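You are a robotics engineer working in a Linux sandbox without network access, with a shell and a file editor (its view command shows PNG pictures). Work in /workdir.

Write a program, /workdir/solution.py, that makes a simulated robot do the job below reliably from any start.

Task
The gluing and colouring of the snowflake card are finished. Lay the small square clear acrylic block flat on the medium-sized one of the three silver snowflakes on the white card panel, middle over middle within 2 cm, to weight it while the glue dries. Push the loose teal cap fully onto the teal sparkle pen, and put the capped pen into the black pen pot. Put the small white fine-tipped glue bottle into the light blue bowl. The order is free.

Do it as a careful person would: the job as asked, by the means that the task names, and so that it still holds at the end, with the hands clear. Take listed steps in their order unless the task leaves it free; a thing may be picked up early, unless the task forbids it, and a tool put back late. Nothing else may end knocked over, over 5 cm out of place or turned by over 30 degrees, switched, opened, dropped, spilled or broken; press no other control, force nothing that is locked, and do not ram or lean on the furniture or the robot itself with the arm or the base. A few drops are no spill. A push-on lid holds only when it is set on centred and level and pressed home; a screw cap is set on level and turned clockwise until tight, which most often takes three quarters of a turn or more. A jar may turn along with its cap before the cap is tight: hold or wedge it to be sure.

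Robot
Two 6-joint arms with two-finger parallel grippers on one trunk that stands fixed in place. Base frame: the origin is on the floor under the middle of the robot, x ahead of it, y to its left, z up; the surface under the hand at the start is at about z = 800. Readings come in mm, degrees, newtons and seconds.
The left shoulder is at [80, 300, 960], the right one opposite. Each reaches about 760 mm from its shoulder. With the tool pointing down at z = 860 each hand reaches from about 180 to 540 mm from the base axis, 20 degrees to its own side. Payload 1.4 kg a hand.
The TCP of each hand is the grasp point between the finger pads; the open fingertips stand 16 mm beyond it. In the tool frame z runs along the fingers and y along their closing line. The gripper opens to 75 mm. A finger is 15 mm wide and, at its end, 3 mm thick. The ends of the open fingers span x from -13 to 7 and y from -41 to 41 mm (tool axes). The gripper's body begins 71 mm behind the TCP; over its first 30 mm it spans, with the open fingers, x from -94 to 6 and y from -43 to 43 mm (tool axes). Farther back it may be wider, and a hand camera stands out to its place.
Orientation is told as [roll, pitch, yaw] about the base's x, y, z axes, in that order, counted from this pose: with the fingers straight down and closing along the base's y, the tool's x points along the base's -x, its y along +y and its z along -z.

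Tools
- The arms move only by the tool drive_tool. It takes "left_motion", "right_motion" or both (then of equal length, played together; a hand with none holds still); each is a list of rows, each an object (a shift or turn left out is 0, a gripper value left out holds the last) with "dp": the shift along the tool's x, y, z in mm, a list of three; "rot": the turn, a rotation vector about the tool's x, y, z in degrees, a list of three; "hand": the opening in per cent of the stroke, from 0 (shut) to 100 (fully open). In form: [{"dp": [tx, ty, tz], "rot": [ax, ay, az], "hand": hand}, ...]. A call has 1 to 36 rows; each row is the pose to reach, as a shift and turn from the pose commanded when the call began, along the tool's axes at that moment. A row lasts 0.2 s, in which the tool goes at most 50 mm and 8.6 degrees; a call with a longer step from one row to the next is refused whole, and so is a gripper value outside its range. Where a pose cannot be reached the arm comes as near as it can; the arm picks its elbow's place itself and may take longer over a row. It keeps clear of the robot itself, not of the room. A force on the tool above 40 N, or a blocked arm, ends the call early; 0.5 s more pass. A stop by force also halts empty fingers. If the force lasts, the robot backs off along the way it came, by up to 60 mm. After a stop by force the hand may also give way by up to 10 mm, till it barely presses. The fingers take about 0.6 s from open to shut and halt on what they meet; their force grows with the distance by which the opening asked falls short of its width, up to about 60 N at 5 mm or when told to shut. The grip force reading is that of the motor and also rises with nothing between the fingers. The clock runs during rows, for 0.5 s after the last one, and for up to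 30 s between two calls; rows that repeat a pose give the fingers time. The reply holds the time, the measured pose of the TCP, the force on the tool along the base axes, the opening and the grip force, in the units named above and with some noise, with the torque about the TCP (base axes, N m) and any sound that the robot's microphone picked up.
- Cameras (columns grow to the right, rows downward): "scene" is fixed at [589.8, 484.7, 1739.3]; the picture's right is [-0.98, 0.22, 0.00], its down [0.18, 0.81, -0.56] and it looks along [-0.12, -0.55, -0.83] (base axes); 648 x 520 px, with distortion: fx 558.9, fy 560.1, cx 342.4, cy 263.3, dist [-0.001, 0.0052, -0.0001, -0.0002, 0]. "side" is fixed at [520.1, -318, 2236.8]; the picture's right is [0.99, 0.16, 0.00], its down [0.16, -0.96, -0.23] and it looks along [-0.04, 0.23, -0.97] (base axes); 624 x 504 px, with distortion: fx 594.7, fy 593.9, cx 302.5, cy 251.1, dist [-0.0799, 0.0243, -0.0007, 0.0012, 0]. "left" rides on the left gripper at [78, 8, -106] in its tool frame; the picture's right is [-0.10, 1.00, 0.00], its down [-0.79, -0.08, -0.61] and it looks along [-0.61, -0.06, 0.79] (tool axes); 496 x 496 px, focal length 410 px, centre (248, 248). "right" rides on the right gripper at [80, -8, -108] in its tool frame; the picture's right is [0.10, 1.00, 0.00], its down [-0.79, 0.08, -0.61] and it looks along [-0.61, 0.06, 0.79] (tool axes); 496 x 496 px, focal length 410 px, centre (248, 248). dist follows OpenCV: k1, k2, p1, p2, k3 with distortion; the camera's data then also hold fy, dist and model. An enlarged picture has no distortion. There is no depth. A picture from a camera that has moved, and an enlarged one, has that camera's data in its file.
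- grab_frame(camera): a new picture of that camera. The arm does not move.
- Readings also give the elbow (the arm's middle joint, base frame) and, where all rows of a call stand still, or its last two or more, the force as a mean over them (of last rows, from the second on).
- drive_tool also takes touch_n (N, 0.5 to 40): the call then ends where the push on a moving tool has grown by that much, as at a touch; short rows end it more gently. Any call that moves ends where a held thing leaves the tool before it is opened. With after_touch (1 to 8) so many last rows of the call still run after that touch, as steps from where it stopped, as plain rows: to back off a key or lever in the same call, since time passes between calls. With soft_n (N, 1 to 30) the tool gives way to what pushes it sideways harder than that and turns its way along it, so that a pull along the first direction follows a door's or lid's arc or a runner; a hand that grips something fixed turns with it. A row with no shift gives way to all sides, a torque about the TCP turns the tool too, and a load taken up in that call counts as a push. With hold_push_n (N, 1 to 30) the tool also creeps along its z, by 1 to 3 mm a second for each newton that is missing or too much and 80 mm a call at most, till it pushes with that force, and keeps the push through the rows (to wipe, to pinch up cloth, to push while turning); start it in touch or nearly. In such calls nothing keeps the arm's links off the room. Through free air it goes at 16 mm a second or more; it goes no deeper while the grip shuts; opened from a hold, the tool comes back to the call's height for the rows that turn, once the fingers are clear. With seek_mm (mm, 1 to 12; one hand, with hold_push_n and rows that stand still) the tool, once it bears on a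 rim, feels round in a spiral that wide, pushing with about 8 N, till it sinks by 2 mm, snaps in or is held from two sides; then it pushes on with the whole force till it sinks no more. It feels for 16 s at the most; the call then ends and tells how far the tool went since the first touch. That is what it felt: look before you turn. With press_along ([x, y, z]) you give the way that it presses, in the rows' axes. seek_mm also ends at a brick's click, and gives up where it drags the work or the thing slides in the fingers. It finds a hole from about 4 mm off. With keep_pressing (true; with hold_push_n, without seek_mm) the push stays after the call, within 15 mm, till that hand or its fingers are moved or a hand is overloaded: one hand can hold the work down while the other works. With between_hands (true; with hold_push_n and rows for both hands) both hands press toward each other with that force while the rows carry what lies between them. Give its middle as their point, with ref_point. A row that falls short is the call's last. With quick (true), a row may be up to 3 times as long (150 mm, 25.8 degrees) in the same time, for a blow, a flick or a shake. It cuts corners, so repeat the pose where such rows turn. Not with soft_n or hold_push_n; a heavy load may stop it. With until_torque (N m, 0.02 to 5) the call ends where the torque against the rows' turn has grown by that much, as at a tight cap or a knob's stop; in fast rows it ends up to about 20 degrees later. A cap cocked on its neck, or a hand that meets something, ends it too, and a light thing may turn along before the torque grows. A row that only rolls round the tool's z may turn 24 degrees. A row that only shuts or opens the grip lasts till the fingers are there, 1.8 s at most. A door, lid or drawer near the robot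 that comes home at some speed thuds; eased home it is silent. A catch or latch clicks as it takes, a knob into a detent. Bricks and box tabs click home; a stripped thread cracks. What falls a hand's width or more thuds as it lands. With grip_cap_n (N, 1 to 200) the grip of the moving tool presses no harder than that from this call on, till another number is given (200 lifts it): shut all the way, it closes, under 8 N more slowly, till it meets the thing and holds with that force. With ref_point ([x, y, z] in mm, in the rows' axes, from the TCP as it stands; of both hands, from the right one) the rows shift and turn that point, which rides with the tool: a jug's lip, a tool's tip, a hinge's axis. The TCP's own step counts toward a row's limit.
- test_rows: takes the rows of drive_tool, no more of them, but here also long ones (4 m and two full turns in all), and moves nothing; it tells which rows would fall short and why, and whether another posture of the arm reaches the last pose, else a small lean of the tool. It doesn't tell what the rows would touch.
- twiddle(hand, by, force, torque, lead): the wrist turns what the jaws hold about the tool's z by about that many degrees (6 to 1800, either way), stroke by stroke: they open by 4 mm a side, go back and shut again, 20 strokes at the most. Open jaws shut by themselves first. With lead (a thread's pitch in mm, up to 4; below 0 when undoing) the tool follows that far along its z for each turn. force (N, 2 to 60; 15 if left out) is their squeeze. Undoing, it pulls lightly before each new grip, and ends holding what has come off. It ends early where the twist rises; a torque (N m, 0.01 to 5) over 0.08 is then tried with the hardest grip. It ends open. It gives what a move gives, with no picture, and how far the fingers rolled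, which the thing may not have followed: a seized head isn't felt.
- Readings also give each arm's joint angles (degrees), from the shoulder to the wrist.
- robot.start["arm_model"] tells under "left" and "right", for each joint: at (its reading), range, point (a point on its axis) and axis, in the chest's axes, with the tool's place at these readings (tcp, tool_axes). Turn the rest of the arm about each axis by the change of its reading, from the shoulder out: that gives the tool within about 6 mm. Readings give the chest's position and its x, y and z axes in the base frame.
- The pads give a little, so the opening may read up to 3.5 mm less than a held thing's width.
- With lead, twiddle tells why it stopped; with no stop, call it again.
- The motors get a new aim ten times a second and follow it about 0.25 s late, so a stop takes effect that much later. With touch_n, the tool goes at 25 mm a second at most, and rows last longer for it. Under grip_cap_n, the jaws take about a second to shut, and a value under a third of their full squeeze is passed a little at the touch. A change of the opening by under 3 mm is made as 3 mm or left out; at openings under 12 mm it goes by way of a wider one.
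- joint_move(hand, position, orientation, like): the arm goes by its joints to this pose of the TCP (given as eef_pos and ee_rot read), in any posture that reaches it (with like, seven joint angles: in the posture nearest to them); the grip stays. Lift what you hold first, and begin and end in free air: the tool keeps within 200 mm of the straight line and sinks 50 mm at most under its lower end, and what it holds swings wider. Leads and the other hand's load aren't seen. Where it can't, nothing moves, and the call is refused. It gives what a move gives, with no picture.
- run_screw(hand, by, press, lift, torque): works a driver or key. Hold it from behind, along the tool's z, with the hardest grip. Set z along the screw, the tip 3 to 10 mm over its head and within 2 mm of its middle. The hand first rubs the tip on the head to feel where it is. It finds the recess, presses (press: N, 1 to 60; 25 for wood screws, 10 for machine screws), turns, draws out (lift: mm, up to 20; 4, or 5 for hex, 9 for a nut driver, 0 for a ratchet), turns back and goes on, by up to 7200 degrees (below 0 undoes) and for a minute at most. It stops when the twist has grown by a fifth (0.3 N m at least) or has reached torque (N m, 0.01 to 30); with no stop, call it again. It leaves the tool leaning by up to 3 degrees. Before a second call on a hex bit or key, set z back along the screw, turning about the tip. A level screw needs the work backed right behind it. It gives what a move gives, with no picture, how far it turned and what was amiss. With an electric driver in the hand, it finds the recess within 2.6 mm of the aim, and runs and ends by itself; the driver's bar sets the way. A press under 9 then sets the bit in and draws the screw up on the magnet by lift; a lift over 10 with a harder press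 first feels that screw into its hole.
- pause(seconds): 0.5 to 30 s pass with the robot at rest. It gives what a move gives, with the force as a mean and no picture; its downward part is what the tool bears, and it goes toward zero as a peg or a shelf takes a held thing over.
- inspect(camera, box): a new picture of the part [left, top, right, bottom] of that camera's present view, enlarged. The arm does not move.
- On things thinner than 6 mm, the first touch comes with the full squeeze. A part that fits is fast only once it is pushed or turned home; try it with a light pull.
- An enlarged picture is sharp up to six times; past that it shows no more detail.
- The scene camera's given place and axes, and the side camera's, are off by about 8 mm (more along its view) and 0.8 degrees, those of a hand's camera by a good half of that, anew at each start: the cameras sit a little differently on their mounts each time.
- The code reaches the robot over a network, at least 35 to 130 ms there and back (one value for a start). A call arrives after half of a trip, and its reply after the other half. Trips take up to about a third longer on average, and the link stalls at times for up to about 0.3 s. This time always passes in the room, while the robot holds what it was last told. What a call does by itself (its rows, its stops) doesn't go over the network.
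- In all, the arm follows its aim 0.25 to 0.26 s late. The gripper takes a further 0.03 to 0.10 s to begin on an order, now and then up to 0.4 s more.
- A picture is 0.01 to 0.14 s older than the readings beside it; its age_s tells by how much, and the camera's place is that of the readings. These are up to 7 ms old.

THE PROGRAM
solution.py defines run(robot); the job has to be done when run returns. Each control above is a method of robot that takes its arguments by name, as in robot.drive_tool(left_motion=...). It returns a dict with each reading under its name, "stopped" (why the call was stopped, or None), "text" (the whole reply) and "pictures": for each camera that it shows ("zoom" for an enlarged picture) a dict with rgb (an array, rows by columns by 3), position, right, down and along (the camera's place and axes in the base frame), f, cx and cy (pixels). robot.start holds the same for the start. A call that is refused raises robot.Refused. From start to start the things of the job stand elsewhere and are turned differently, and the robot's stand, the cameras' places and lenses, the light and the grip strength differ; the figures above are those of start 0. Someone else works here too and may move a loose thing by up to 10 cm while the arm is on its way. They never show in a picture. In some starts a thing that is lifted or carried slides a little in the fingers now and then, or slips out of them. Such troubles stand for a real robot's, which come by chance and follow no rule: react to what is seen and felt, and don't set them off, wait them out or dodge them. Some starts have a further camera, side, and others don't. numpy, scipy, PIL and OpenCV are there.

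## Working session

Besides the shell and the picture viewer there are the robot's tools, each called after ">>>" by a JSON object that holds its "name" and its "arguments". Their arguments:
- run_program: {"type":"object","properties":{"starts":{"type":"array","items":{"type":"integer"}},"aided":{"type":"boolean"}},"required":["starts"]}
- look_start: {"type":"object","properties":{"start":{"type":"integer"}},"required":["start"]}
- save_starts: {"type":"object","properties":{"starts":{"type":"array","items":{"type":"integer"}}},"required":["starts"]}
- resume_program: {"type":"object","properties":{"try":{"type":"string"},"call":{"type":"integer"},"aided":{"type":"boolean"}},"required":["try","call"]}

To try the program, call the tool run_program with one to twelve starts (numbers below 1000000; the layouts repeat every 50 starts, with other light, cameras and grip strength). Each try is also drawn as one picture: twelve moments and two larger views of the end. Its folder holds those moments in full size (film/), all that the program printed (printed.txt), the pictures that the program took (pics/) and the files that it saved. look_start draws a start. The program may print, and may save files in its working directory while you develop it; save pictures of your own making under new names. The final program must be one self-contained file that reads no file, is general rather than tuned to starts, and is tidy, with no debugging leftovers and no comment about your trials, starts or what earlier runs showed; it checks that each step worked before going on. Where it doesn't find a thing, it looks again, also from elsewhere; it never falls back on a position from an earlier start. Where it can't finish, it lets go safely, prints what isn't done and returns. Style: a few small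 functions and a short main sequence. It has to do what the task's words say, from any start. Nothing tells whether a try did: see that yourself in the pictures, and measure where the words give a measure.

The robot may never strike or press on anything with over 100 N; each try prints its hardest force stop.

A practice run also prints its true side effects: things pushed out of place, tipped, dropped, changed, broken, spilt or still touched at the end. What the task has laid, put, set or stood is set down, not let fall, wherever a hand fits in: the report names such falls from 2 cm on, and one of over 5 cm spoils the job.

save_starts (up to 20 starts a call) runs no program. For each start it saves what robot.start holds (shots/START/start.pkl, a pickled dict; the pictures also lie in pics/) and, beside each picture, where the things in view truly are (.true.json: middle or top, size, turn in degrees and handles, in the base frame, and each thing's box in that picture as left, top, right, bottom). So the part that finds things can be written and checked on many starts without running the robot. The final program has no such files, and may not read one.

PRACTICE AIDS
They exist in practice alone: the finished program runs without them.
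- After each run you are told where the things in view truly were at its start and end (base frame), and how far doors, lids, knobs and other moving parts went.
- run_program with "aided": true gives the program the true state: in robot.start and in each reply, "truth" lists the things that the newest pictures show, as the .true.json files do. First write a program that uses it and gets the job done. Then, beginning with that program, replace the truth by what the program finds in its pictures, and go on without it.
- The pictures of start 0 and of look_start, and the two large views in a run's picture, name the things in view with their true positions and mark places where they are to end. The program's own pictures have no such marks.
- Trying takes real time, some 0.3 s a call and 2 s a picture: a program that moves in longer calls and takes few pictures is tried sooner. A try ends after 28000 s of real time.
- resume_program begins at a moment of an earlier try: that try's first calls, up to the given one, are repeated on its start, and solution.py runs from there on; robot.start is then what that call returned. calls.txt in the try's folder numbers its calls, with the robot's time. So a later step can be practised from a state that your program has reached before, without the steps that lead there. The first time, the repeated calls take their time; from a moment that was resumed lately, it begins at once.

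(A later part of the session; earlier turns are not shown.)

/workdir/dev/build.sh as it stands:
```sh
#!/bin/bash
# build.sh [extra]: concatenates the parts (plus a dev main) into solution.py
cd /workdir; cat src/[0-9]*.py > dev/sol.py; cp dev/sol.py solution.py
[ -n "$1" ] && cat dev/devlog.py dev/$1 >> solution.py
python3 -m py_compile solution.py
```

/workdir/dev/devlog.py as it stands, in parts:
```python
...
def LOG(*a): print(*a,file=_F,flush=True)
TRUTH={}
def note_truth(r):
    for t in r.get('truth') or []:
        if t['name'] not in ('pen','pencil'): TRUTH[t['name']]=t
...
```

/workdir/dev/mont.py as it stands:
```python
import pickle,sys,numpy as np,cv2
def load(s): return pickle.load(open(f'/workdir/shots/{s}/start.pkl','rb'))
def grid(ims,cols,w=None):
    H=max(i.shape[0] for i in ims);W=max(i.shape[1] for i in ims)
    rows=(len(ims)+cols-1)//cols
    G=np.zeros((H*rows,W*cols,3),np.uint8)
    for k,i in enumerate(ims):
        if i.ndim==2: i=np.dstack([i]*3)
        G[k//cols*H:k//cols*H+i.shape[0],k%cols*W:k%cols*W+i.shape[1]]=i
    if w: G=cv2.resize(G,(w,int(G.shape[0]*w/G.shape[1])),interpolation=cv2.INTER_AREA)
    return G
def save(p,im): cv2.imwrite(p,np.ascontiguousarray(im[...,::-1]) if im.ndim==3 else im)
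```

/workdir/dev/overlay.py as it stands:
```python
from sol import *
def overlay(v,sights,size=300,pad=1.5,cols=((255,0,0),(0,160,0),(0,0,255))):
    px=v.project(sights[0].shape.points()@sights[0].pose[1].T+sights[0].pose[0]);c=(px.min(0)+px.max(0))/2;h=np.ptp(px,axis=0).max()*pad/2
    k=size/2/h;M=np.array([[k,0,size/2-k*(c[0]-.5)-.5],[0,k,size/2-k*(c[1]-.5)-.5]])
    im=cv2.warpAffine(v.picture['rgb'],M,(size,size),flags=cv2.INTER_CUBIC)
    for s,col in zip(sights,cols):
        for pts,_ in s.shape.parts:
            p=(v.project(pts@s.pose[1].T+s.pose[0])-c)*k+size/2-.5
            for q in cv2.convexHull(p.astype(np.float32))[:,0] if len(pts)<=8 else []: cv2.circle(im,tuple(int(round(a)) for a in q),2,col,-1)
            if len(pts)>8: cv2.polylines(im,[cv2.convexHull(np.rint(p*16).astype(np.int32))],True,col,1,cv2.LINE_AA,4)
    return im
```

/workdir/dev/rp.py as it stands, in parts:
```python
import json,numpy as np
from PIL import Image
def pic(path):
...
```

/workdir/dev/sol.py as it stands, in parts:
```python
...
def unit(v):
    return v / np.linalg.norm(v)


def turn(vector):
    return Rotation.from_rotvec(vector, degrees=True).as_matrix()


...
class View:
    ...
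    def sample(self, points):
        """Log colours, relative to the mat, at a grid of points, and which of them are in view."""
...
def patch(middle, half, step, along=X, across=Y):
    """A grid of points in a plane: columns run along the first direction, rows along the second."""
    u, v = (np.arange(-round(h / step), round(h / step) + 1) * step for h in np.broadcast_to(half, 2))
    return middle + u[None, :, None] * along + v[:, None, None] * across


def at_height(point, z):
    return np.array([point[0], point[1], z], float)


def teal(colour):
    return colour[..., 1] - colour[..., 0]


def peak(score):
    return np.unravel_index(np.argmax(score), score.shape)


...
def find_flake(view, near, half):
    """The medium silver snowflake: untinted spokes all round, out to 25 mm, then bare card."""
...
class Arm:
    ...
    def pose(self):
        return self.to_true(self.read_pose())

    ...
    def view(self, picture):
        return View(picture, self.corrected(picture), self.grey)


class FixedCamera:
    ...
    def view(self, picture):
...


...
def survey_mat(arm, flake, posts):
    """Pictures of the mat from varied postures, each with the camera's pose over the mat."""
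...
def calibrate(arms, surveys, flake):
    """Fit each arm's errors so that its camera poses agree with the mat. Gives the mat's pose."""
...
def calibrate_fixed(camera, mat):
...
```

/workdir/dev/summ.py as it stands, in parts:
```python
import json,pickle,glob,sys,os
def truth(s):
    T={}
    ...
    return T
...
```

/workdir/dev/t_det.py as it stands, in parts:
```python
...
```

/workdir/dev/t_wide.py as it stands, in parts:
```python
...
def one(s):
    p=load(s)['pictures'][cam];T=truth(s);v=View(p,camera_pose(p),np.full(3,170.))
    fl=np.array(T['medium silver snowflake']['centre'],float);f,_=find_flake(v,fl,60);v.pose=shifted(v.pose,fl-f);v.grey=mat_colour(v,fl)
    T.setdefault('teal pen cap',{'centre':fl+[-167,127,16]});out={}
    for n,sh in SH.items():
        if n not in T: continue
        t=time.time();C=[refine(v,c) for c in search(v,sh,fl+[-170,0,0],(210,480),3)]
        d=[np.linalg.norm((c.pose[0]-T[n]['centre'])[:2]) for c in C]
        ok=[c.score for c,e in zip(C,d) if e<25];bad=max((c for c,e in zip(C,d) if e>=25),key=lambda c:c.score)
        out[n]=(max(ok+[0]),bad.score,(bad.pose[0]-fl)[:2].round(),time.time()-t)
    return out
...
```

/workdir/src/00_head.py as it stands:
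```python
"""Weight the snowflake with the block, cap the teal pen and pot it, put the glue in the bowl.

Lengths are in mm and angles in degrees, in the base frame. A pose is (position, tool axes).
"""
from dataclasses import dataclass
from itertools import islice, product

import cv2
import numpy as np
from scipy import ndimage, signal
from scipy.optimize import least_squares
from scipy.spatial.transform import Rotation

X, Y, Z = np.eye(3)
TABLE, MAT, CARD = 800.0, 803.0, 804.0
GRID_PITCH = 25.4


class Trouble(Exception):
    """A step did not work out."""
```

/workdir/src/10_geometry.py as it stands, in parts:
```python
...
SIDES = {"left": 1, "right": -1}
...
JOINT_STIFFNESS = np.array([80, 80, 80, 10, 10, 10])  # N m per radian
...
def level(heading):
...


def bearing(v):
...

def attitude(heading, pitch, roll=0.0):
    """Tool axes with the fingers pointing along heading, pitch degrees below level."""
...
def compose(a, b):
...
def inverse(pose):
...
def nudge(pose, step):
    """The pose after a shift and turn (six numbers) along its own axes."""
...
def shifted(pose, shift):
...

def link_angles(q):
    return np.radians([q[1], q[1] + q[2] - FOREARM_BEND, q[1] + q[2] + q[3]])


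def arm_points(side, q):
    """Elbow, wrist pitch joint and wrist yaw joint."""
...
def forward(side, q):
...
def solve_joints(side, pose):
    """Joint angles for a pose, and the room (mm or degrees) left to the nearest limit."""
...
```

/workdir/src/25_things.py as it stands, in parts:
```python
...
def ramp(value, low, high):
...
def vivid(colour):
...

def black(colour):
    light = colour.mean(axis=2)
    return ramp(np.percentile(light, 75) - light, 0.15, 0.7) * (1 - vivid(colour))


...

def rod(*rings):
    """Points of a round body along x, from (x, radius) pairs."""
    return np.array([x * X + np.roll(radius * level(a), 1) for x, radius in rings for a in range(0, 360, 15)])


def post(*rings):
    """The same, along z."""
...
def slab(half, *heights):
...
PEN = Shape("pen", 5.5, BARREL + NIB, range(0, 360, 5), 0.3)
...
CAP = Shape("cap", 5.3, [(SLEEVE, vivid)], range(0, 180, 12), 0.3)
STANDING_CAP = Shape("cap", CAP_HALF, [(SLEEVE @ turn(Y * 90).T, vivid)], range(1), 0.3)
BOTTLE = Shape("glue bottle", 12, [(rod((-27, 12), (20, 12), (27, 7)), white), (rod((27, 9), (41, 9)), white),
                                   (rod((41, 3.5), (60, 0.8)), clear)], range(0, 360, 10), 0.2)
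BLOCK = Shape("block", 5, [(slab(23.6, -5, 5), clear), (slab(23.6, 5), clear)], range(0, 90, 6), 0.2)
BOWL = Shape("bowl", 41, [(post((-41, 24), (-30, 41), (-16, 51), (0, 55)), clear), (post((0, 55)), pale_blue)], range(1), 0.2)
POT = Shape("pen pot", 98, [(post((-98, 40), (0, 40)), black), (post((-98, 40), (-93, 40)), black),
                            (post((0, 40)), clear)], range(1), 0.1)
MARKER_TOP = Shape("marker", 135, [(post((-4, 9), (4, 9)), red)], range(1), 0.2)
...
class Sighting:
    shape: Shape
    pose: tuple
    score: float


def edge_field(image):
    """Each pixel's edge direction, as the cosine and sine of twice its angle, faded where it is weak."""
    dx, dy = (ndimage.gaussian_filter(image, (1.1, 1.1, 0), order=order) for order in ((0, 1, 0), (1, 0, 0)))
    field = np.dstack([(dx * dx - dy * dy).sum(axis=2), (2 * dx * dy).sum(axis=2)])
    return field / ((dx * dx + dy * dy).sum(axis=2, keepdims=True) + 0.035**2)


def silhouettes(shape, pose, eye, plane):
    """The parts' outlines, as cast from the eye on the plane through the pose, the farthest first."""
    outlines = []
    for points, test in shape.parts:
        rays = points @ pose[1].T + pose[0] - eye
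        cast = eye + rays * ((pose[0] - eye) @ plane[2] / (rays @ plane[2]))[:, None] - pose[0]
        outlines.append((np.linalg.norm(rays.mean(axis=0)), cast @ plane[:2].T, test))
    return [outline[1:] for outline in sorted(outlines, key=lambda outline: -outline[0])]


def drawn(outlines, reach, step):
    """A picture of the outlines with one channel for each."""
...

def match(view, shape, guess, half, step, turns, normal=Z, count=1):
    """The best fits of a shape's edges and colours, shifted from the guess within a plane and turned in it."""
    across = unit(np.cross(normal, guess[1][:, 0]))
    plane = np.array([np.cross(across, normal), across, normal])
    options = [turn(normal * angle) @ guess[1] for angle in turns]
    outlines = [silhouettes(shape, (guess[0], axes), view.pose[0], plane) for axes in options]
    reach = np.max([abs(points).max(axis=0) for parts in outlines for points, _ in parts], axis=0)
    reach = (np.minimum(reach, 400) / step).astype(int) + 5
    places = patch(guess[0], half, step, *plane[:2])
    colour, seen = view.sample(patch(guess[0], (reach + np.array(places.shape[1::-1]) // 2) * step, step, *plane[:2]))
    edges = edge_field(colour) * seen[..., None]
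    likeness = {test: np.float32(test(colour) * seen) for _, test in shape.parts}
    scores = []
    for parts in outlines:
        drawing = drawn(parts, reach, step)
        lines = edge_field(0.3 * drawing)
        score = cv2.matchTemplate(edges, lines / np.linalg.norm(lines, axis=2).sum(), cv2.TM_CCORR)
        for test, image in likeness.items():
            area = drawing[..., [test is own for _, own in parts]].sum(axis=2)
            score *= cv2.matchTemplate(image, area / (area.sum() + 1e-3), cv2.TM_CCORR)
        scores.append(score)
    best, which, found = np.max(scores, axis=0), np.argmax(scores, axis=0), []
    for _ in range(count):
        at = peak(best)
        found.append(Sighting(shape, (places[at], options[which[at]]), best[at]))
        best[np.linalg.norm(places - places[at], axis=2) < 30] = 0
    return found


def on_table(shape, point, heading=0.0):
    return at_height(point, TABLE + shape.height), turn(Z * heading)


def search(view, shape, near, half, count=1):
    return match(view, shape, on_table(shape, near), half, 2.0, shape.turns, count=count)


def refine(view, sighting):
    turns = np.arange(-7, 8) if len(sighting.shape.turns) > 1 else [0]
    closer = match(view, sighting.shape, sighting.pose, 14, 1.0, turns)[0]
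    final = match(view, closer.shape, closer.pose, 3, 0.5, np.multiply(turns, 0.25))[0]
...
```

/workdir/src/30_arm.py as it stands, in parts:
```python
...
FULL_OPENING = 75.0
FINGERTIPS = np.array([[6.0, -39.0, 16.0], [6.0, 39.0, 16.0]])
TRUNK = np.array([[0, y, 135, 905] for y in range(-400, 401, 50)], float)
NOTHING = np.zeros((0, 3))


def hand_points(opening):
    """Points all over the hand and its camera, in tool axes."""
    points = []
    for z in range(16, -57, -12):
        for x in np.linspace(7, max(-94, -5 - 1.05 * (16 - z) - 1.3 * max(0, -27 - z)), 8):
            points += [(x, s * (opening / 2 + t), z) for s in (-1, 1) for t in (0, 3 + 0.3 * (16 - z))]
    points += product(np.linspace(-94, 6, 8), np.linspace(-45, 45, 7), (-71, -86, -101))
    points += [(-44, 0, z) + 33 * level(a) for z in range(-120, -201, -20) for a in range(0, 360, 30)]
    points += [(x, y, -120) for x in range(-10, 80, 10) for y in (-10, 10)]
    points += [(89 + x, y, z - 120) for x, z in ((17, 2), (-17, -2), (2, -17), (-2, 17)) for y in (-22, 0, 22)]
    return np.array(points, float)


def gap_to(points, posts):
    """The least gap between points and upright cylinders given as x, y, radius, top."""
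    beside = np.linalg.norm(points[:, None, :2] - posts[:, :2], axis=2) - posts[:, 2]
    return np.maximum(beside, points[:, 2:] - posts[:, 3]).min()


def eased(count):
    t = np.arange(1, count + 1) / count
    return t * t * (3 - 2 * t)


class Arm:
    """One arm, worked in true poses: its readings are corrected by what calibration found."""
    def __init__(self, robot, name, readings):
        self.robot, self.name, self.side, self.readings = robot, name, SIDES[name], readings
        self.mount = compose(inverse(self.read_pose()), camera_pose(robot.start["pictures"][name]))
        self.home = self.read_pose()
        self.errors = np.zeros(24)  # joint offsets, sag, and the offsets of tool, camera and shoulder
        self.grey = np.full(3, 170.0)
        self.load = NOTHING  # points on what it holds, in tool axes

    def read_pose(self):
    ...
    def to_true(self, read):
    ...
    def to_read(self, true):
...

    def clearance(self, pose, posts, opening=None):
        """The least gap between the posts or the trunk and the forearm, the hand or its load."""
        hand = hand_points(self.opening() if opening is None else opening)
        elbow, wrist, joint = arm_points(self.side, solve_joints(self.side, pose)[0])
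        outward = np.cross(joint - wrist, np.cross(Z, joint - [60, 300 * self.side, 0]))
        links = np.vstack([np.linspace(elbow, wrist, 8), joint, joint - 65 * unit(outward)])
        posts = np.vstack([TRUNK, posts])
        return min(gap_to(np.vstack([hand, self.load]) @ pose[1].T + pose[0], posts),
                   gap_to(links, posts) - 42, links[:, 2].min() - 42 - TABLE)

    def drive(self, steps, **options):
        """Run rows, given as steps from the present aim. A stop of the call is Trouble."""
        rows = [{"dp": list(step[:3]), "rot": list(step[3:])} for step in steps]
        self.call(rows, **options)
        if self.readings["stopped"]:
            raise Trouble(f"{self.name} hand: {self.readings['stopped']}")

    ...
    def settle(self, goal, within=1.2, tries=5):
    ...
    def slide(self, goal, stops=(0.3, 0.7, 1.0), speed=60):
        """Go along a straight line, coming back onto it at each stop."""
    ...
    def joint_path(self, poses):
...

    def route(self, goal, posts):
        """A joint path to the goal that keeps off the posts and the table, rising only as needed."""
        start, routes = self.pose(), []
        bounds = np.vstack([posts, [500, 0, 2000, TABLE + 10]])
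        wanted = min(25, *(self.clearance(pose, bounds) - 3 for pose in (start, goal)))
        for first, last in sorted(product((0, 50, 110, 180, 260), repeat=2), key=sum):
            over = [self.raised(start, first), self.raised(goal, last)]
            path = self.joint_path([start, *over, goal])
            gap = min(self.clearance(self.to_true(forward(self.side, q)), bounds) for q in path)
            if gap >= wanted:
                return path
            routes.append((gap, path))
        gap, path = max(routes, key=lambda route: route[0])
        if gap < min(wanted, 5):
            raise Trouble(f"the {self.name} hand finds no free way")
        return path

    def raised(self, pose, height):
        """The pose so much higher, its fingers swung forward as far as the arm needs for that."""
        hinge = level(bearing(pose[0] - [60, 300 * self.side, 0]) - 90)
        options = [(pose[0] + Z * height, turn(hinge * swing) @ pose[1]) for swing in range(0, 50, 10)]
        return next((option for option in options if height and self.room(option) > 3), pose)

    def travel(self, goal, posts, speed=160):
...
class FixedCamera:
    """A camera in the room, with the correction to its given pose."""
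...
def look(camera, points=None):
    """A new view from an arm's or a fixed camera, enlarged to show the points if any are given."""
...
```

```bash
cd /workdir/dev && sed -i 's/key=lambda c:c.score)$/key=lambda c:c.score,default=Sighting(sh,(fl,0),0))/' t_wide.py && time python3 t_wide.py scene
```

```text
teal sparkle pen true [36. 40. 45.] false [31. 34. 36.] time 1.6
    22:0.30/0.31@[-238   62] 38:0.33/0.34@[-227   65]
teal pen cap true [25. 29. 38.] false [20. 33. 62.] time 0.1
    0:0.38/0.41@[-234   61] 3:0.46/0.62@[-232   79] 14:0.27/0.33@[-224   83] 23:0.00/0.31@[-230   64] 24:0.32/0.29@[-223   71] 32:0.22/0.44@[-230   58] 35:0.00/0.36@[-228   62]
pen pot true [0. 0. 0.] false [20. 28. 37.] time 0.4
    0:0.00/0.22@[-317 -465] 1:0.00/0.17@[-237 -424] 3:0.00/0.25@[-316 -468] 4:0.00/0.25@[-299  386] 5:0.00/0.15@[-328 -486] 6:0.00/0.15@[-359  112] 7:0.00/0.17@[-397  114] 9:0.00/0.27@[-314 -266] 12:0.39/0.33@[-294  322] 13:0.00/0.11@[-297 -477] 16:0.00/0.23@[-186  378] 20:0.00/0.18@[-285 -478] 22:0.00/0.21@[-256 -474] 23:0.00/0.18@[-316  142] 26:0.00/0.17@[-378 -440] 27:0.12/0.19@[-332 -370] 28:0.00/0.28@[-394   80] 29:0.00/0.13@[-344 -488] 31:0.00/0.18@[-311 -480] 35:0.00/0.16@[-298 -443] 36:0.00/0.14@[-380 -428] 37:0.00/0.26@[-372 -484] 38:0.00/0.18@[-386  220] 39:0.00/0.26@[-244  438]
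fine-tip glue bottle true [ 0.  0. 45.] false [47. 54. 58.] time 1.0
    1:0.48/0.56@[-352  298] 2:0.45/0.44@[-373 -274] 3:0.50/0.50@[-377  258] 4:0.47/0.46@[-337 -270] 5:0.46/0.51@[-379 -459] 6:0.54/0.48@[-373  237] 8:0.00/0.45@[-285 -232] 9:0.00/0.54@[-222 -201] 10:0.00/0.48@[-361 -351] 11:0.00/0.46@[-345 -362] 12:0.55/0.50@[-310  248] 13:0.46/0.47@[-333 -436] 14:0.00/0.44@[-239 -242] 15:0.00/0.39@[-347 -278] 16:0.00/0.56@[-333 -226] 17:0.00/0.48@[-342 -395] 18:0.00/0.53@[-295 -318] 19:0.00/0.49@[-240 -333] 21:0.00/0.40@[-353  -15] 22:0.49/0.54@[-251  256] 23:0.60/0.50@[-342  267] 24:0.36/0.41@[-345 -371] 25:0.00/0.47@[-387 -435] 29:0.53/0.47@[-384 -436] 30:0.00/0.48@[-264 -238] 31:0.47/0.53@[-315  229] 32:0.00/0.52@[-260 -312] 33:0.00/0.40@[-342 -250] 34:0.00/0.57@[-305 -348] 38:0.45/0.53@[-371 -485] 39:0.00/0.58@[-289 -324]
small acrylic block true [ 0. 35. 44.] false [44. 55. 70.] time 0.5
    0:0.54/0.47@[-385  213] 1:0.43/0.47@[-225 -431] 3:0.50/0.44@[-346   79] 4:0.46/0.70@[-212  391] 6:0.46/0.39@[-160 -122] 7:0.44/0.44@[-263  337] 8:0.38/0.41@[ -87 -209] 9:0.35/0.46@[-174  386] 10:0.44/0.45@[-193  207] 11:0.29/0.56@[-313  439] 12:0.45/0.46@[-359  341] 14:0.00/0.49@[-118  437] 16:0.39/0.44@[-168  363] 17:0.37/0.40@[-215  248] 18:0.31/0.39@[-178  294] 19:0.35/0.38@[-253 -284] 20:0.48/0.44@[-282  193] 21:0.00/0.55@[-137  481] 22:0.45/0.54@[-186  381] 23:0.40/0.39@[-342  214] 24:0.52/0.44@[-289 -449] 28:0.00/0.41@[-307   94] 30:0.00/0.47@[-272 -183] 31:0.40/0.42@[-231  375] 32:0.42/0.49@[-189 -178] 33:0.00/0.44@[-350  -55] 34:0.31/0.66@[-190  390] 38:0.50/0.42@[-157 -113] 39:0.00/0.62@[-136  431]
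blue sorting bowl true [33. 50. 65.] false [ 0. 21. 28.] time 0.2
    
real	1m15.029s
user	2m25.687s
sys	0m1.056s
```

```bash
cd /workdir && python3 - <<'EOF'
s=open('src/25_things.py').read()
old=s[s.index('def match('):s.index('def on_table')]
new='''def match(view, shape, guess, half, step, turns, normal=Z, count=1):
    """The best fits of a shape's edges and colours, shifted from the guess within a plane and turned in it."""
    across = unit(np.cross(normal, guess[1][:, 0]))
    plane = np.array([np.cross(across, normal), across, normal])
    options = [turn(normal * angle) @ guess[1] for angle in turns]
    outlines = [silhouettes(shape, (guess[0], axes), view.pose[0], plane) for axes in options]
    reach = np.max([abs(points).max(axis=0) for parts in outlines for points, _ in parts], axis=0)
    reach = (np.minimum(reach, 400) / step).astype(int) + 5
    places = patch(guess[0], half, step, *plane[:2])
    colour, seen = view.sample(patch(guess[0], (reach + np.array(places.shape[1::-1]) // 2) * step, step, *plane[:2]))
    edges = edge_field(colour) * seen[..., None]
    likeness = {test: np.float32(test(colour) * seen) for _, test in shape.parts}
    scores, drawn_edges = [], []
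    for parts in outlines:
        drawing = drawn(parts, reach, step)
        lines = edge_field(0.3 * drawing)
        score = cv2.matchTemplate(edges, lines / np.linalg.norm(lines, axis=2).sum(), cv2.TM_CCORR)
        for test, image in likeness.items():
            area = drawing[..., [test is own for _, own in parts]].sum(axis=2)
            score *= cv2.matchTemplate(image, area / (area.sum() + 1e-3), cv2.TM_CCORR)
        scores.append(score)
        drawn_edges.append(lines)
    best, which, found = np.max(scores, axis=0), np.argmax(scores, axis=0), []
    for _ in range(count):
        at = peak(best)
        whole = evenness(edges[at[0]:, at[1]:], drawn_edges[which[at]])
        found.append(Sighting(shape, (places[at], options[which[at]]), best[at] * whole))
        best[np.linalg.norm(places - places[at], axis=2) < 30] = 0
    return found


def evenness(edges, lines):
    """Near 1 if all four quarters of the drawn lines are seen alike, near 0 if one is missing."""
    weight = np.linalg.norm(lines, axis=2)
    agreement = (edges[:len(lines), :lines.shape[1]] * lines).sum(axis=2)
    (row, column), (rows, columns) = ndimage.center_of_mass(weight), np.indices(weight.shape)
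    quarter = (2 * (rows > row) + (columns > column)).ravel()
    shares = np.bincount(quarter, agreement.ravel()) / (np.bincount(quarter, weight.ravel()) + 1e-3)
    return np.sqrt(np.clip(shares.min() / max(shares.mean(), 1e-3), 0.05, 1))


'''
s=s.replace(old,new)
old=s[s.index('def black('):s.index('def rod(')]
new='''def shade(colour):
    """How much darker than most of its surroundings a colour is."""
    light = colour.mean(axis=2)
    return np.percentile(light, 70) - light


def black(colour):
    return ramp(shade(colour), 0.15, 0.7) * (1 - vivid(colour))


def red(colour):
    return ramp(-teal(colour), 0.4, 0.8)


def white(colour):
    neutral = ramp(abs(colour[..., 0] - colour[..., 2] - 0.02), 0.26, 0.1) * ramp(teal(colour), 0.15, 0.05)
    return neutral * ramp(colour.mean(axis=2), -0.9, -0.6)


def pale_blue(colour):
    return ramp(abs(teal(colour) - 0.19), 0.18, 0.06)


def clear(colour):
    return ramp(teal(colour), 0.2, 0.1) * ramp(colour.mean(axis=2), -1.2, -0.9)


def any_colour(colour):
    return np.ones(colour.shape[:2])


'''
s=s.replace(old,new)
s=s.replace("(60, 0.8)), clear)","(60, 0.8)), any_colour)").replace("(0, 55)), clear)","(0, 55)), any_colour)").replace("(post((0, 40)), clear)","(post((0, 40)), any_colour)")
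open('src/25_things.py','w').write(s)
s=open('dev/t_wide.py').read()
s=s.replace("search(v,sh,fl+[-170,0,0],(210,480),3)","search(v,sh,[(250+fl[0]+60)/2,0],((fl[0]+60-250)/2,480),6)")
s=s.replace("        if n not in T: continue","        if n not in VIS: continue").replace("out={}","out={};VIS={t['name'] for t in json.load(open(f'/workdir/shots/{s}/pics/000_{cam}.true.json'))['things']}").replace("cam=sys","import json\ncam=sys")
open('dev/t_wide.py','w').write(s)
EOF
dev/build.sh; cd dev; python3 t_det.py | cut -c1-150; python3 t_wide.py scene
```

```text
pen zoom 0.69( 3.0,-0.5, 0.2) 0.46( 2.5, 1.0, 0.0) 0.60( 1.5, 1.5, 0.2) 0.57( 2.0, 0.0, 0.0) 0.63( 2.0, 0.0,-0.2) 0.47
pen hand 0.55( 2.0, 1.5, 0.0) 0.60( 2.5, 3.0, 0.0) 0.55( 1.5, 2.0, 0.0) 0.51( 1.5, 2.5, 0.0) 0.01( 9.8, 8.4, 9.8) 0.49
cap zoom 0.56( 3.0,-0.5, 0.0) 0.52( 3.0, 0.5, 0.0) 0.59( 1.5, 0.0, 0.0) 0.63( 2.0, 0.0, 0.0) 0.59( 2.0,-1.5, 0.0) 0.01
cap hand 0.64( 1.0,-0.5, 0.0) 0.60( 1.0, 0.5, 0.0) 0.60( 1.5, 3.0, 0.0) 0.59( 0.0, 3.0, 0.0) 0.61( 2.5,-0.5, 0.0) 0.01
pen po zoom 0.70( 3.5,-1.0, 0.0) 0.58( 3.0,-0.5, 0.0) 0.61( 1.0, 0.0, 0.0) 0.50( 3.0, 0.0, 0.0) 0.56( 3.0,-1.5, 0.0) 0.14
glue b zoom 0.61( 0.0,-0.5, 0.0) 0.34(-0.5, 1.0,-0.5) 0.28(-1.0, 1.5,-0.8) 0.37(-0.5, 0.0, 0.5) 0.24(-2.0,-0.5,-0.8) 0.27
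glue b hand 0.41(-3.0, 0.0, 0.0) 0.31(-5.5,-0.5, 0.0) 0.37(-3.5, 0.5, 0.0) 0.43(-3.5, 1.0, 0.0) 0.40(-4.5, 0.0, 0.0) 0.25
block zoom 0.63( 4.7,-1.0,-0.5) 0.53( 4.7,-5.1, 0.2) 0.42( 4.4,-2.6, 0.2) 0.54( 2.7, 0.4, 0.5) 0.37( 2.5,-2.3,-0.2) 0.12
block hand 0.46( 5.0,-0.6,-1.5) 0.47( 5.2,-3.6, 0.0) 0.54( 0.3, 2.8, 0.0) 0.46( 0.1,-0.3, 1.0) 0.37( 2.3, 3.5,-0.5) 0.42( 2.1,-1.0, 1.2) 0.37( 3.9, 0.
bowl zoom 0.78( 4.0, 1.0, 0.0) 0.80( 4.0, 0.0, 0.0) 0.71( 3.0,-0.5, 0.0) 0.75( 3.0, 1.5, 0.0) 0.75( 1.0,-2.0, 0.0) 0.04
teal sparkle pen true [34. 36. 42.] false [26. 30. 31.] time 2.2
    22:0.14/0.29@[-238   62] 38:0.26/0.30@[-227   65]
teal pen cap true [23. 27. 36.] false [13. 27. 57.] time 0.1
    3:0.41/0.57@[-232   79] 14:0.24/0.27@[-224   83] 20:0.00/0.19@[  63 -556] 23:0.00/0.18@[-230   64] 32:0.20/0.40@[-230   58] 35:0.00/0.21@[-228   62]
pen pot true [0. 0. 3.] false [16. 24. 29.] time 0.7
    0:0.06/0.06@[-461  210] 1:0.00/0.12@[-266 -188] 2:0.00/0.29@[-422   -6] 3:0.03/0.17@[-356   99] 5:0.00/0.14@[-330 -494] 6:0.00/0.17@[-278 -522] 7:0.00/0.24@[-418   98] 12:0.26/0.23@[-294  322] 13:0.00/0.16@[-304 -524] 16:0.04/0.18@[-293  530] 20:0.00/0.18@[-418   33] 22:0.00/0.18@[-256 -474] 23:0.00/0.16@[-258 -453] 24:0.19/0.16@[-394   98] 25:0.00/0.15@[-416  -95] 26:0.00/0.15@[-454  172] 27:0.03/0.11@[-332 -370] 28:0.00/0.18@[-396   88] 29:0.00/0.10@[-466  144] 31:0.00/0.13@[-311 -480] 35:0.00/0.04@[-330 -515] 36:0.00/0.06@[-400 -470] 37:0.00/0.16@[-372 -484] 38:0.00/0.19@[-446   14] 39:0.00/0.19@[-106  371]
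fine-tip glue bottle true [ 0. 24. 31.] false [16. 22. 32.] time 1.5
    1:0.30/0.25@[-352  298] 8:0.00/0.18@[-382  507] 14:0.00/0.22@[-196  528] 15:0.00/0.14@[-82 142] 19:0.00/0.07@[ -79 -227] 21:0.00/0.13@[-294  480] 22:0.34/0.32@[-251  256] 25:0.26/0.22@[ -27 -207] 30:0.00/0.10@[ -97 -201] 32:0.00/0.19@[-103 -184] 33:0.00/0.20@[ -96 -202]
small acrylic block true [17. 25. 37.] false [27. 43. 68.] time 0.9
    4:0.39/0.68@[-212  391] 8:0.27/0.24@[ -88 -209] 9:0.24/0.31@[ 62 378] 11:0.14/0.19@[-398 -247] 14:0.17/0.30@[-393 -368] 16:0.31/0.56@[-198  529] 18:0.16/0.24@[-179  293] 21:0.00/0.28@[-323    6] 23:0.17/0.41@[-400  323] 28:0.36/0.30@[-404  250] 30:0.23/0.25@[ -86 -209] 32:0.25/0.27@[ -90 -206] 33:0.19/0.25@[-439   85] 34:0.17/0.62@[-190  390] 38:0.39/0.34@[-157 -113] 39:0.26/0.56@[-137  431]
blue sorting bowl true [ 8. 38. 56.] false [ 4. 15. 19.] time 0.3
    4:0.15/0.12@[-246 -202] 21:0.01/0.02@[-236 -294]
```

```bash
cd /workdir
python3 - <<'EOF'
s=open('src/00_head.py').read()
s=s.replace("from scipy.spatial.transform","from scipy.spatial.distance import cdist\nfrom scipy.spatial.transform")
open('src/00_head.py','w').write(s)

s=open('src/10_geometry.py').read()
s=s.replace('''def link_angles(q):''','''def placed(pose, points):
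    return points @ pose[1].T + pose[0]


def turn_onto(a, b):
    """The shortest turn that takes direction a to direction b."""
    return Rotation.align_vectors([b], [a])[0].as_matrix()


def link_angles(q):''')
s+='''def yielding(side, pose, force):
    """How far, in degrees, each soft joint gives under a force at the TCP."""
    q = solve_joints(side, pose)[0]
    levers = np.array([forward(side, q + step)[0] - forward(side, q - step)[0] for step in 0.5 * np.eye(6)])
    return np.degrees(np.degrees(levers) / 1000 @ force / JOINT_STIFFNESS)


'''
open('src/10_geometry.py','w').write(s)

s=open('src/25_things.py').read()
s=s.replace("rays = points @ pose[1].T + pose[0] - eye","rays = placed(pose, points) - eye")
s=s.replace('''    pose: tuple
    score: float
''','''    pose: tuple
    score: float = 0.0

    def posts(self):
        """Upright cylinders (x, y, radius, top) that cover it."""
        if self.shape is POT:
            return np.array([[*self.pose[0][:2], 48, TABLE + 178]])
        points = self.shape.points()
        radius, top = points[:, 1].max(), self.pose[0][2] + points[:, 2].max()
        if self.shape is BLOCK:
            middles, radius = slab(16, 0) * [1, 1, 0], 10
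            middles = np.vstack([middles, middles * X, middles * Y])
        else:
            middles = np.linspace(points[:, 0].min() + radius, points[:, 0].max() - radius, 12)[:, None] * X
        return np.array([[x, y, radius, top] for x, y, _ in placed(self.pose, middles)])
''')
open('src/25_things.py','w').write(s)

s=open('src/30_arm.py').read()
s=s.replace("NOTHING = np.zeros((0, 3))\n","")
s=s.replace('''def hand_points(opening):''','''@lru_cache
def hand_points(opening):''')
old=s[s.index('def gap_to('):s.index('def eased')]
s=s.replace(old,'''def gap_to(balls, posts):
    """The least gap between balls (x, y, z, radius) and upright cylinders (x, y, radius, top)."""
    beside = cdist(balls[:, :2], posts[:, :2]) - posts[:, 2]
    return (np.maximum(beside, balls[:, 2:3] - posts[:, 3]) - balls[:, 3:]).min()


def gap_between(balls, others):
    return (cdist(balls[:, :3], others[:, :3]) - balls[:, 3:] - others[:, 3]).min()


''')
s=s.replace("        self.load = NOTHING  # points on what it holds, in tool axes\n","        self.held = None  # what it holds, with its pose in tool axes\n        self.partner = None\n")
old=s[s.index('    def clearance('):s.index('    def drive(')]
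s=s.replace(old,'''    def holding(self):
        """The pose of what it holds."""
        return compose(self.pose(), self.held.pose)

    def carrying(self, pose):
        """The hand's pose that puts what it holds at this pose."""
        return compose(pose, inverse(self.held.pose))

    def balls(self, pose, opening=None):
        """Balls that cover the forearm, the hand and what it holds."""
        points = hand_points(round(self.opening() if opening is None else opening))
        if self.held:
            points = np.vstack([points, placed(self.held.pose, self.held.shape.points()[::3])])
        elbow, wrist, joint = arm_points(self.side, solve_joints(self.side, pose)[0])
        outward = np.cross(joint - wrist, np.cross(Z, joint - [60, 300 * self.side, 0]))
        links = np.vstack([np.linspace(elbow, wrist, 8), joint, joint - 65 * unit(outward)])
        return np.vstack([np.c_[placed(pose, points), np.zeros(len(points))], np.c_[links, np.full(len(links), 42)]])

    def clearance(self, pose, posts, opening=None):
        return gap_to(self.balls(pose, opening), np.vstack([TRUNK, posts]))

''')
old=s[s.index('    def route('):s.index('    def raised(')]
s=s.replace(old,'''    def route(self, goal, posts):
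        """A joint path to the goal that keeps off the posts, the table and the other arm, rising only as needed."""
        start, routes = self.pose(), []
        other = self.partner.balls(self.partner.pose())
        groups = [TRUNK, TABLE_TOP, *posts[:, None]]

        def gaps(pose):
            balls = self.balls(pose)
            return np.array([gap_between(balls, other), *(gap_to(balls, group) for group in groups)])

        wanted = np.minimum(25, np.minimum(gaps(start), gaps(goal)) - 3)
        for first, last in sorted(product((0, 50, 110, 180, 260), repeat=2), key=sum):
            path = self.joint_path([start, self.raised(start, first), self.raised(goal, last), goal])
            least = np.min([gaps(self.to_true(forward(self.side, q))) for q in path], axis=0)
            if (least >= wanted).all():
                return path
            routes.append((least[least < wanted].min(), path))
        gap, path = max(routes, key=lambda route: route[0])
        if gap < 5:
            raise Trouble(f"the {self.name} hand finds no free way")
        return path

''')
s=s.replace("range(-400, 401, 50)], float)\n","range(-400, 401, 50)], float)\nTABLE_TOP = np.array([[500, 0, 2000, TABLE + 5]])\n")
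open('src/30_arm.py','w').write(s)
s=open('src/00_head.py').read()
s=s.replace("from itertools","from functools import lru_cache\nfrom itertools")
open('src/00_head.py','w').write(s)
EOF
cat > src/50_bench.py <<'EOF'
# ---------------------------------------------------------------- finding things

class Bench:
    """The robot at its table, and where it has last seen each thing."""

    def __init__(self, robot):
        readings = dict(robot.start)
        self.left, self.right = self.arms = [Arm(robot, name, readings) for name in SIDES]
        self.left.partner, self.right.partner = self.right, self.left
        self.cameras = [FixedCamera(robot, name) for name in ("scene", "side") if name in robot.start["pictures"]]
        self.seen = {}
        self.flake = None

    def posts(self, *without):
        return np.vstack([np.zeros((0, 4)), *(s.posts() for name, s in self.seen.items() if name not in without)])

    def park(self):
        for arm in self.arms:
            if not arm.held:
                arm.park(self.posts())

    def overviews(self):
        """Views of the table with their cameras: first from the room, then from each free hand, held high."""
        for camera in self.cameras:
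            yield camera, look(camera)
        for arm in self.arms:
            for (reach, pitch), swing in product(((330, 82), (440, 62)), (20, -15, -45)):
                pose = [60, 300 * arm.side, 1045] + reach * level(swing * arm.side), attitude(swing * arm.side, pitch)
                if not arm.held and arm.room(pose) > 3 and arm.clearance(pose, self.posts()) > 20:
                    arm.travel(pose, self.posts())
                    yield arm, look(arm)
            if not arm.held:
                arm.park(self.posts())

    def taken(self, sighting):
        """Whether another thing is known to lie at that place."""
        others = self.posts(sighting.shape.name, POT.name)
        return len(others) and gap_to(np.r_[sighting.pose[0][:2], TABLE, 0][None], others) < 2

    def sightings(self, *shapes):
        """Places where the thing may be, the likeliest of each view first, each checked in an enlarged picture."""
        far = self.flake[0] + 80
        for camera, view in self.overviews():
            guesses = [refine(view, guess) for shape in shapes
                       for guess in search(view, shape, [(250 + far) / 2, 0], ((far - 250) / 2, 490), 5)]
            guesses = [guess for guess in guesses if guess.score > 0.4 * guess.shape.enough and not self.taken(guess)]
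            guesses.sort(key=lambda guess: -guess.score)
            guesses = [guess for guess in guesses[:3] if guess.score > 0.6 * guesses[0].score]
            checked = [inspect(camera, guess) for guess in guesses]
            yield from sorted(filter(None, checked), key=lambda sighting: -sighting.score)

    def find(self, *shapes):
        """Look for a thing, first where it was, and note its place."""
        last = self.seen.get(shapes[0].name)
        found = last and last.shape in shapes and inspect(self.cameras[0], last)
        found = found or next(self.sightings(*shapes), None)
        if not found:
            self.seen.pop(shapes[0].name, None)
            raise Trouble(f"the {shapes[0].name} is not to be seen")
        self.seen[found.shape.name] = found
        return found


def inspect(camera, guess):
    """The thing as an enlarged picture of the guessed place shows it, or None."""
    view = look(camera, placed(guess.pose, guess.shape.points()) + 25 * slab(1, 0)[:, None])
    found = refine(view, search(view, guess.shape, guess.pose[0], 16)[0])
    return found if found.score > found.shape.enough else None


def get_ready(bench):
    """Clear the view, find the card, calibrate arms and cameras on the mat and see where the things are."""
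    for arm in bench.arms:
        arm.step(shifted(arm.pose(), Z * (TABLE + 190 - arm.pose()[0][2])), speed=120)
    bench.park()
    for camera, view in bench.overviews():
        flake, score = find_flake(view, [620, 0], (330, 400))
        if score > 0.055:
            bench.flake = flake
            break
    else:
        raise Trouble("the snowflake card is not to be seen")
    for camera in bench.cameras:
        calibrate_fixed(camera, (flake, np.eye(3)))
    roughly = bench.find(POT).posts() + [0, 0, 20, 0]
    mat = calibrate(bench.arms, [survey_mat(arm, flake, roughly) for arm in bench.arms], flake)
    bench.flake = mat[0]
    for camera in bench.cameras:
        calibrate_fixed(camera, mat)
    for shapes in ([POT], [BOWL], [PEN], [BOTTLE], [BLOCK], [STANDING_CAP, CAP]):
        with suppress(Trouble):
            bench.find(*shapes)


EOF
sed -i 's/^from dataclasses/from contextlib import suppress\nfrom dataclasses/' src/00_head.py
cat > src/60_handling.py <<'EOF'
# ---------------------------------------------------------------- picking up and setting down

@dataclass
class Grasp:
    """A way to take a thing, told in the thing's own frame."""
    arm: Arm
    heading: float
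    pitch: float
    along: float  # from the thing's origin to the fingertips, along the hand's heading
    merit: float = 0.0
    height: float = 1.5  # of the hand's lowest point over the table

    def pose(self, sighting):
        heading = bearing(sighting.pose[1][:, 0]) + self.heading
        axes = attitude(heading, self.pitch)
        point = sighting.pose[0] + self.along * level(heading) - 10 * axes[:, 2]
        return at_height(point, TABLE + self.height - (hand_points(0) @ axes[2]).min()), axes

    def hover(self, sighting):
        """The pose from which the hand's camera has a good look at it."""
        return nudge(self.pose(sighting), np.array([-30 * (self.pitch < 52), 0, -80, 0, 0, 0]))


def best_grasp(bench, sighting, grasps, opening):
    posts, rated = bench.posts(sighting.shape.name), []
    for grasp in grasps:
        arm, pose, hover = grasp.arm, grasp.pose(sighting), grasp.hover(sighting)
        room = min(arm.room(p) for p in (pose, hover, shifted(pose, 40 * Z)))
        if room > 3:
            gap = min(arm.clearance(pose, posts, opening), arm.clearance(shifted(pose, 40 * Z), posts, opening),
                      arm.clearance(hover, posts, FULL_OPENING))
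            rated.append((grasp.merit + min(room, 12) + min(gap, 30) + 3 * min(gap, 8), gap, grasp))
    if not rated or max(rated, key=lambda option: option[0])[1] < -8:
        raise Trouble(f"no hand can get at the {sighting.shape.name}")
    return max(rated, key=lambda option: option[0])[2]


def check_hold(arm, width):
    if not width - 4.5 < arm.opening() < width + 4:
        raise Trouble(f"the {arm.name} hand does not hold the {arm.held.shape.name}")


def pick_up(bench, shapes, grasps_for, width, force):
    """Find a thing, look at it again from close by, grip it and lift it. Gives the arm that has it."""
    opening = min(width + 24, FULL_OPENING)
    sighting = bench.find(*shapes)
    name = sighting.shape.name
    for _ in range(3):
        grasp = best_grasp(bench, sighting, grasps_for(sighting), opening)
        arm = grasp.arm
        if not arm.partner.held:
            arm.partner.park(bench.posts())
        arm.grip(FULL_OPENING)
        arm.travel(grasp.hover(sighting), bench.posts())
        view, before = look(arm), sighting
        sighting = refine(view, match(view, before.shape, before.pose, 24, 1.5, range(-15, 16, 5)[:len(before.shape.turns)])[0])
        if sighting.score < sighting.shape.enough:
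            arm.park(bench.posts())
            del bench.seen[name]
            sighting = bench.find(*shapes)
        elif np.linalg.norm(sighting.pose[0] - before.pose[0]) < 12:
            break
        bench.seen[name] = sighting
    else:
        raise Trouble(f"the {name} does not stay where it was seen")
    pose = grasp.pose(sighting)
    arm.grip(opening)
    arm.slide(shifted(pose, 35 * Z), (0.5, 1))
    arm.slide(pose, (0.4, 0.8, 1), speed=40)
    arm.settle(pose, within=1.5, tries=2)
    arm.grip(0, force)
    arm.held = Sighting(sighting.shape, between_fingers(compose(inverse(arm.pose()), sighting.pose)))
    del bench.seen[name]
    check_hold(arm, width)
    arm.slide(shifted(pose, 40 * Z), (0.4, 1), speed=50)
    check_hold(arm, width)
    return arm


def between_fingers(pose):
    """A pose in tool axes as the closing fingers leave it: centred, and square to them."""
    nearest = pose[1][:, np.argmax(abs(pose[1][1, :2]))]
    return pose[0] * [1, 0, 1], turn_onto(nearest, Y * np.sign(nearest[1])) @ pose[1]


def let_go(arm, back, extra=12):
    """Open just enough and draw the fingers away by that shift."""
    arm.grip(arm.opening() + extra)
    arm.held = None
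    arm.slide(shifted(arm.pose(), back), (0.3, 1))


# ---------------------------------------------------------------- the glue and the block

BOTTLE_WIDTH, BLOCK_WIDTH = 24.0, 48.0


def put_glue_in_bowl(bench):
    def grasps(sighting):
        return [Grasp(arm, heading, pitch, 0, 20 * (arm is bench.right) - abs(pitch - 65) / 4 - heading / 30, 3)
                for arm, heading, pitch in product(bench.arms, (0, 180), range(45, 91, 5))]

    bench.find(BOWL)
    arm = pick_up(bench, [BOTTLE], grasps, BOTTLE_WIDTH, 12)
    bowl = bench.find(BOWL)
    options = [arm.carrying((at_height(bowl.pose[0], TABLE + 25) - 9 * level(heading), turn(Z * heading) @ turn(Y * -10)))
               for heading in range(0, 360, 10)]
    posts = bench.posts(BOWL.name)
    pose = max(options, key=lambda p: min(arm.room(p), arm.room(shifted(p, 55 * Z)), arm.clearance(p, posts), 40))
    if arm.room(pose) < 0:
        raise Trouble("the bowl is out of reach")
    arm.travel(shifted(pose, 55 * Z), bench.posts())
    check_hold(arm, BOTTLE_WIDTH)
    arm.slide(pose, (0.5, 0.85, 1), speed=40)
    let_go(arm, 60 * Z)
    bench.park()


def block_on_flake(bench, arm, held):
    """The hand's pose that sets the block, so held, down on the snowflake, and what that pose is worth."""
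    ahead, options = bearing(bench.flake - [60, 300 * arm.side, 0]), []
    points = np.vstack([hand_points(48), placed(held, BLOCK.points())])
    pitch = np.degrees(np.arcsin(held[1][2, 2] * -1))
    for short, tilt, swing in product((0, 3, 6, 9, 12), range(0, 9, 2), (0, -15, 15, -30, 30)):
        if pitch - tilt < 37.5:
            continue
        axes = attitude(ahead + swing, pitch - tilt)
        pose = at_height(bench.flake - short * level(ahead) - axes @ held[0], CARD + 1 - (points @ axes[2]).min()), axes
        room = solve_joints(arm.side, arm.to_read(pose))[1]
        if room > 3:
            gap = arm.clearance(pose, bench.posts(BLOCK.name), FULL_OPENING)
            options.append((min(gap, 25) + min(room, 10) / 2 - 2 * short - tilt - abs(swing) / 10, pose))
            if gap > 25 and room > 10:
                break
    return max(options, key=lambda option: option[0], default=(-999, None))


def lay_block_on_flake(bench):
    def grasps(sighting):
        options = []
        for arm, pitch, along in product(bench.arms, (42, 46, 52, 60), (-15, -8, 0)):
            held = compose(inverse(Grasp(arm, 0, pitch, along).pose(sighting)), sighting.pose)
            merit = block_on_flake(bench, arm, held)[0] + along / 3 + pitch / 5
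            options += [Grasp(arm, heading, pitch, along, merit) for heading in range(0, 360, 90) if merit > -500]
        return options

    arm = pick_up(bench, [BLOCK], grasps, BLOCK_WIDTH, 30)
    pose = block_on_flake(bench, arm, arm.held.pose)[1]
    if pose is None:
        raise Trouble("the snowflake is out of reach")
    back = 35 * Z - 20 * level(bearing(pose[1][:, 2]))
    arm.travel(shifted(pose, back), bench.posts())
    check_hold(arm, BLOCK_WIDTH)
    arm.slide(shifted(pose, 8 * Z), (0.6, 1), speed=40)
    arm.slide(pose, (0.6, 1), speed=30)
    let_go(arm, back, extra=16)
    bench.park()


EOF
cat > dev/m_a.py <<'EOF'
def report(bench,robot):
    note_truth(robot.grab_frame(camera='scene'))
    M={'pen':'teal sparkle pen','cap':'teal pen cap','pen pot':'pen pot','glue bottle':'fine-tip glue bottle','block':'small acrylic block','bowl':'blue sorting bowl'}
    for n,s in bench.seen.items():
        if M.get(n) in TRUTH: LOG(' ',n,round(s.score,2),(s.pose[0]-TRUTH[M[n]]['centre'])[:2],round(bearing(s.pose[1][:,0])))
def run(robot):
    note_truth(robot.start)
    bench=Bench(robot);trace(bench)
    get_ready(bench);LOG('flake',bench.flake-TRUTH['medium silver snowflake']['centre']);report(bench,robot)
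    for step in (put_glue_in_bowl,lay_block_on_flake):
        try: step(bench)
        except Trouble as e: LOG('TROUBLE',e)
EOF
cat >> dev/devlog.py <<'EOF'
def trace(bench):
    G=globals()
    def brief(v):
        if isinstance(v,Sighting): return f'{v.shape.name}@{v.pose[0]}/{bearing(v.pose[1][:,0]):.0f}:{v.score:.2f}'
        if isinstance(v,Grasp): return f'{v.arm.name} h{v.heading} p{v.pitch} a{v.along}'
        if isinstance(v,(Arm,FixedCamera)): return v.name
        return ''
    def wrap(n):
        f=G[n]
        def g(*a,**k):
            t=time.process_time();r=f(*a,**k)
            LOG(f"{bench.left.readings['time']:.0f}s",n,*[b for b in map(brief,a) if b],'->',brief(r),f'cpu{time.process_time()-t:.1f}');return r
        G[n]=g
    for n in ('inspect','best_grasp','pick_up'): wrap(n)
    gr=Arm.grip
    def grip(s,o,f=200):
        gr(s,o,f)
        if o==0: LOG('  grip',s.name,s.opening(),s.readings[s.name+'_gripper_force'],s.pose()[0],s.readings[s.name+'_force'])
    Arm.grip=grip
    cl=Arm.call
    def call(s,rows,**o):
        cl(s,rows,**o);t=s.readings['text']
        extra=[l for l in t.split('\n') if not l.startswith(('time','left_','right_','chest','truth'))]
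        if any(extra): LOG('  TEXT',s.name,' '.join(extra)[:300])
    Arm.call=call
EOF
dev/build.sh m_a.py
```

```text
(no output)
```

>>> {"name": "run_program", "arguments": {"starts": [0], "aided": true}}

```text
start 0: the program ran to its end; ended at 212 s after 144 calls; force stops 0; side effects: none; picture: runs/011_start0/film.png
truly, at the start (base frame, mm): small acrylic block middle [452.0, -39.0, 805.0], turned -28.0 degrees; medium silver snowflake middle [727.0, 3.0, 804.0], turned -88.0 degrees; teal sparkle pen middle [495.0, 99.0, 806.0], turned -90.0 degrees; pen pot middle [446.0, 280.0, 849.0], turned 5.0 degrees; fine-tip glue bottle middle [575.0, -120.0, 812.0], turned -90.0 degrees; blue sorting bowl middle [487.0, -332.0, 821.0], turned 37.0 degrees; pen middle [430.0, 304.0, 875.0], turned -59.0 degrees; marker pen middle [429.0, 281.0, 871.0], turned 112.0 degrees; pencil middle [433.0, 251.0, 889.0], turned 67.0 degrees; pencil middle [459.0, 309.0, 889.0], turned -114.0 degrees; pen middle [463.0, 257.0, 875.0], turned 125.0 degrees; pen middle [474.0, 282.0, 875.0], turned -173.0 degrees; silver sparkle pen middle [664.0, -368.0, 806.0], turned 95.0 degrees; glue nozzle middle [615.0, -120.0, 812.0], turned -90.0 degrees; silver pen cap middle [669.0, -424.0, 806.0], turned 95.0 degrees; teal pen cap middle [560.0, 130.0, 820.0], turned -90.0 degrees
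truly, at the end (base frame, mm): small acrylic block middle [715.0, 7.0, 809.0], turned -24.0 degrees; medium silver snowflake middle [727.0, 2.0, 804.0], turned -88.0 degrees; teal sparkle pen middle [495.0, 99.0, 806.0], turned -90.0 degrees; pen pot middle [446.0, 280.0, 849.0], turned 5.0 degrees; fine-tip glue bottle middle [485.0, -332.0, 827.0], turned -89.0 degrees; blue sorting bowl middle [487.0, -332.0, 821.0], turned 37.0 degrees; pen middle [430.0, 304.0, 875.0], turned -59.0 degrees; pencil middle [433.0, 251.0, 889.0], turned 67.0 degrees; pencil middle [459.0, 309.0, 889.0], turned -114.0 degrees; marker pen middle [429.0, 281.0, 871.0], turned 112.0 degrees; pen middle [463.0, 257.0, 875.0], turned 125.0 degrees; pen middle [474.0, 282.0, 875.0], turned -173.0 degrees; glue nozzle middle [523.0, -331.0, 839.0], turned -89.0 degrees; teal pen cap middle [560.0, 130.0, 820.0], turned -90.0 degrees
```

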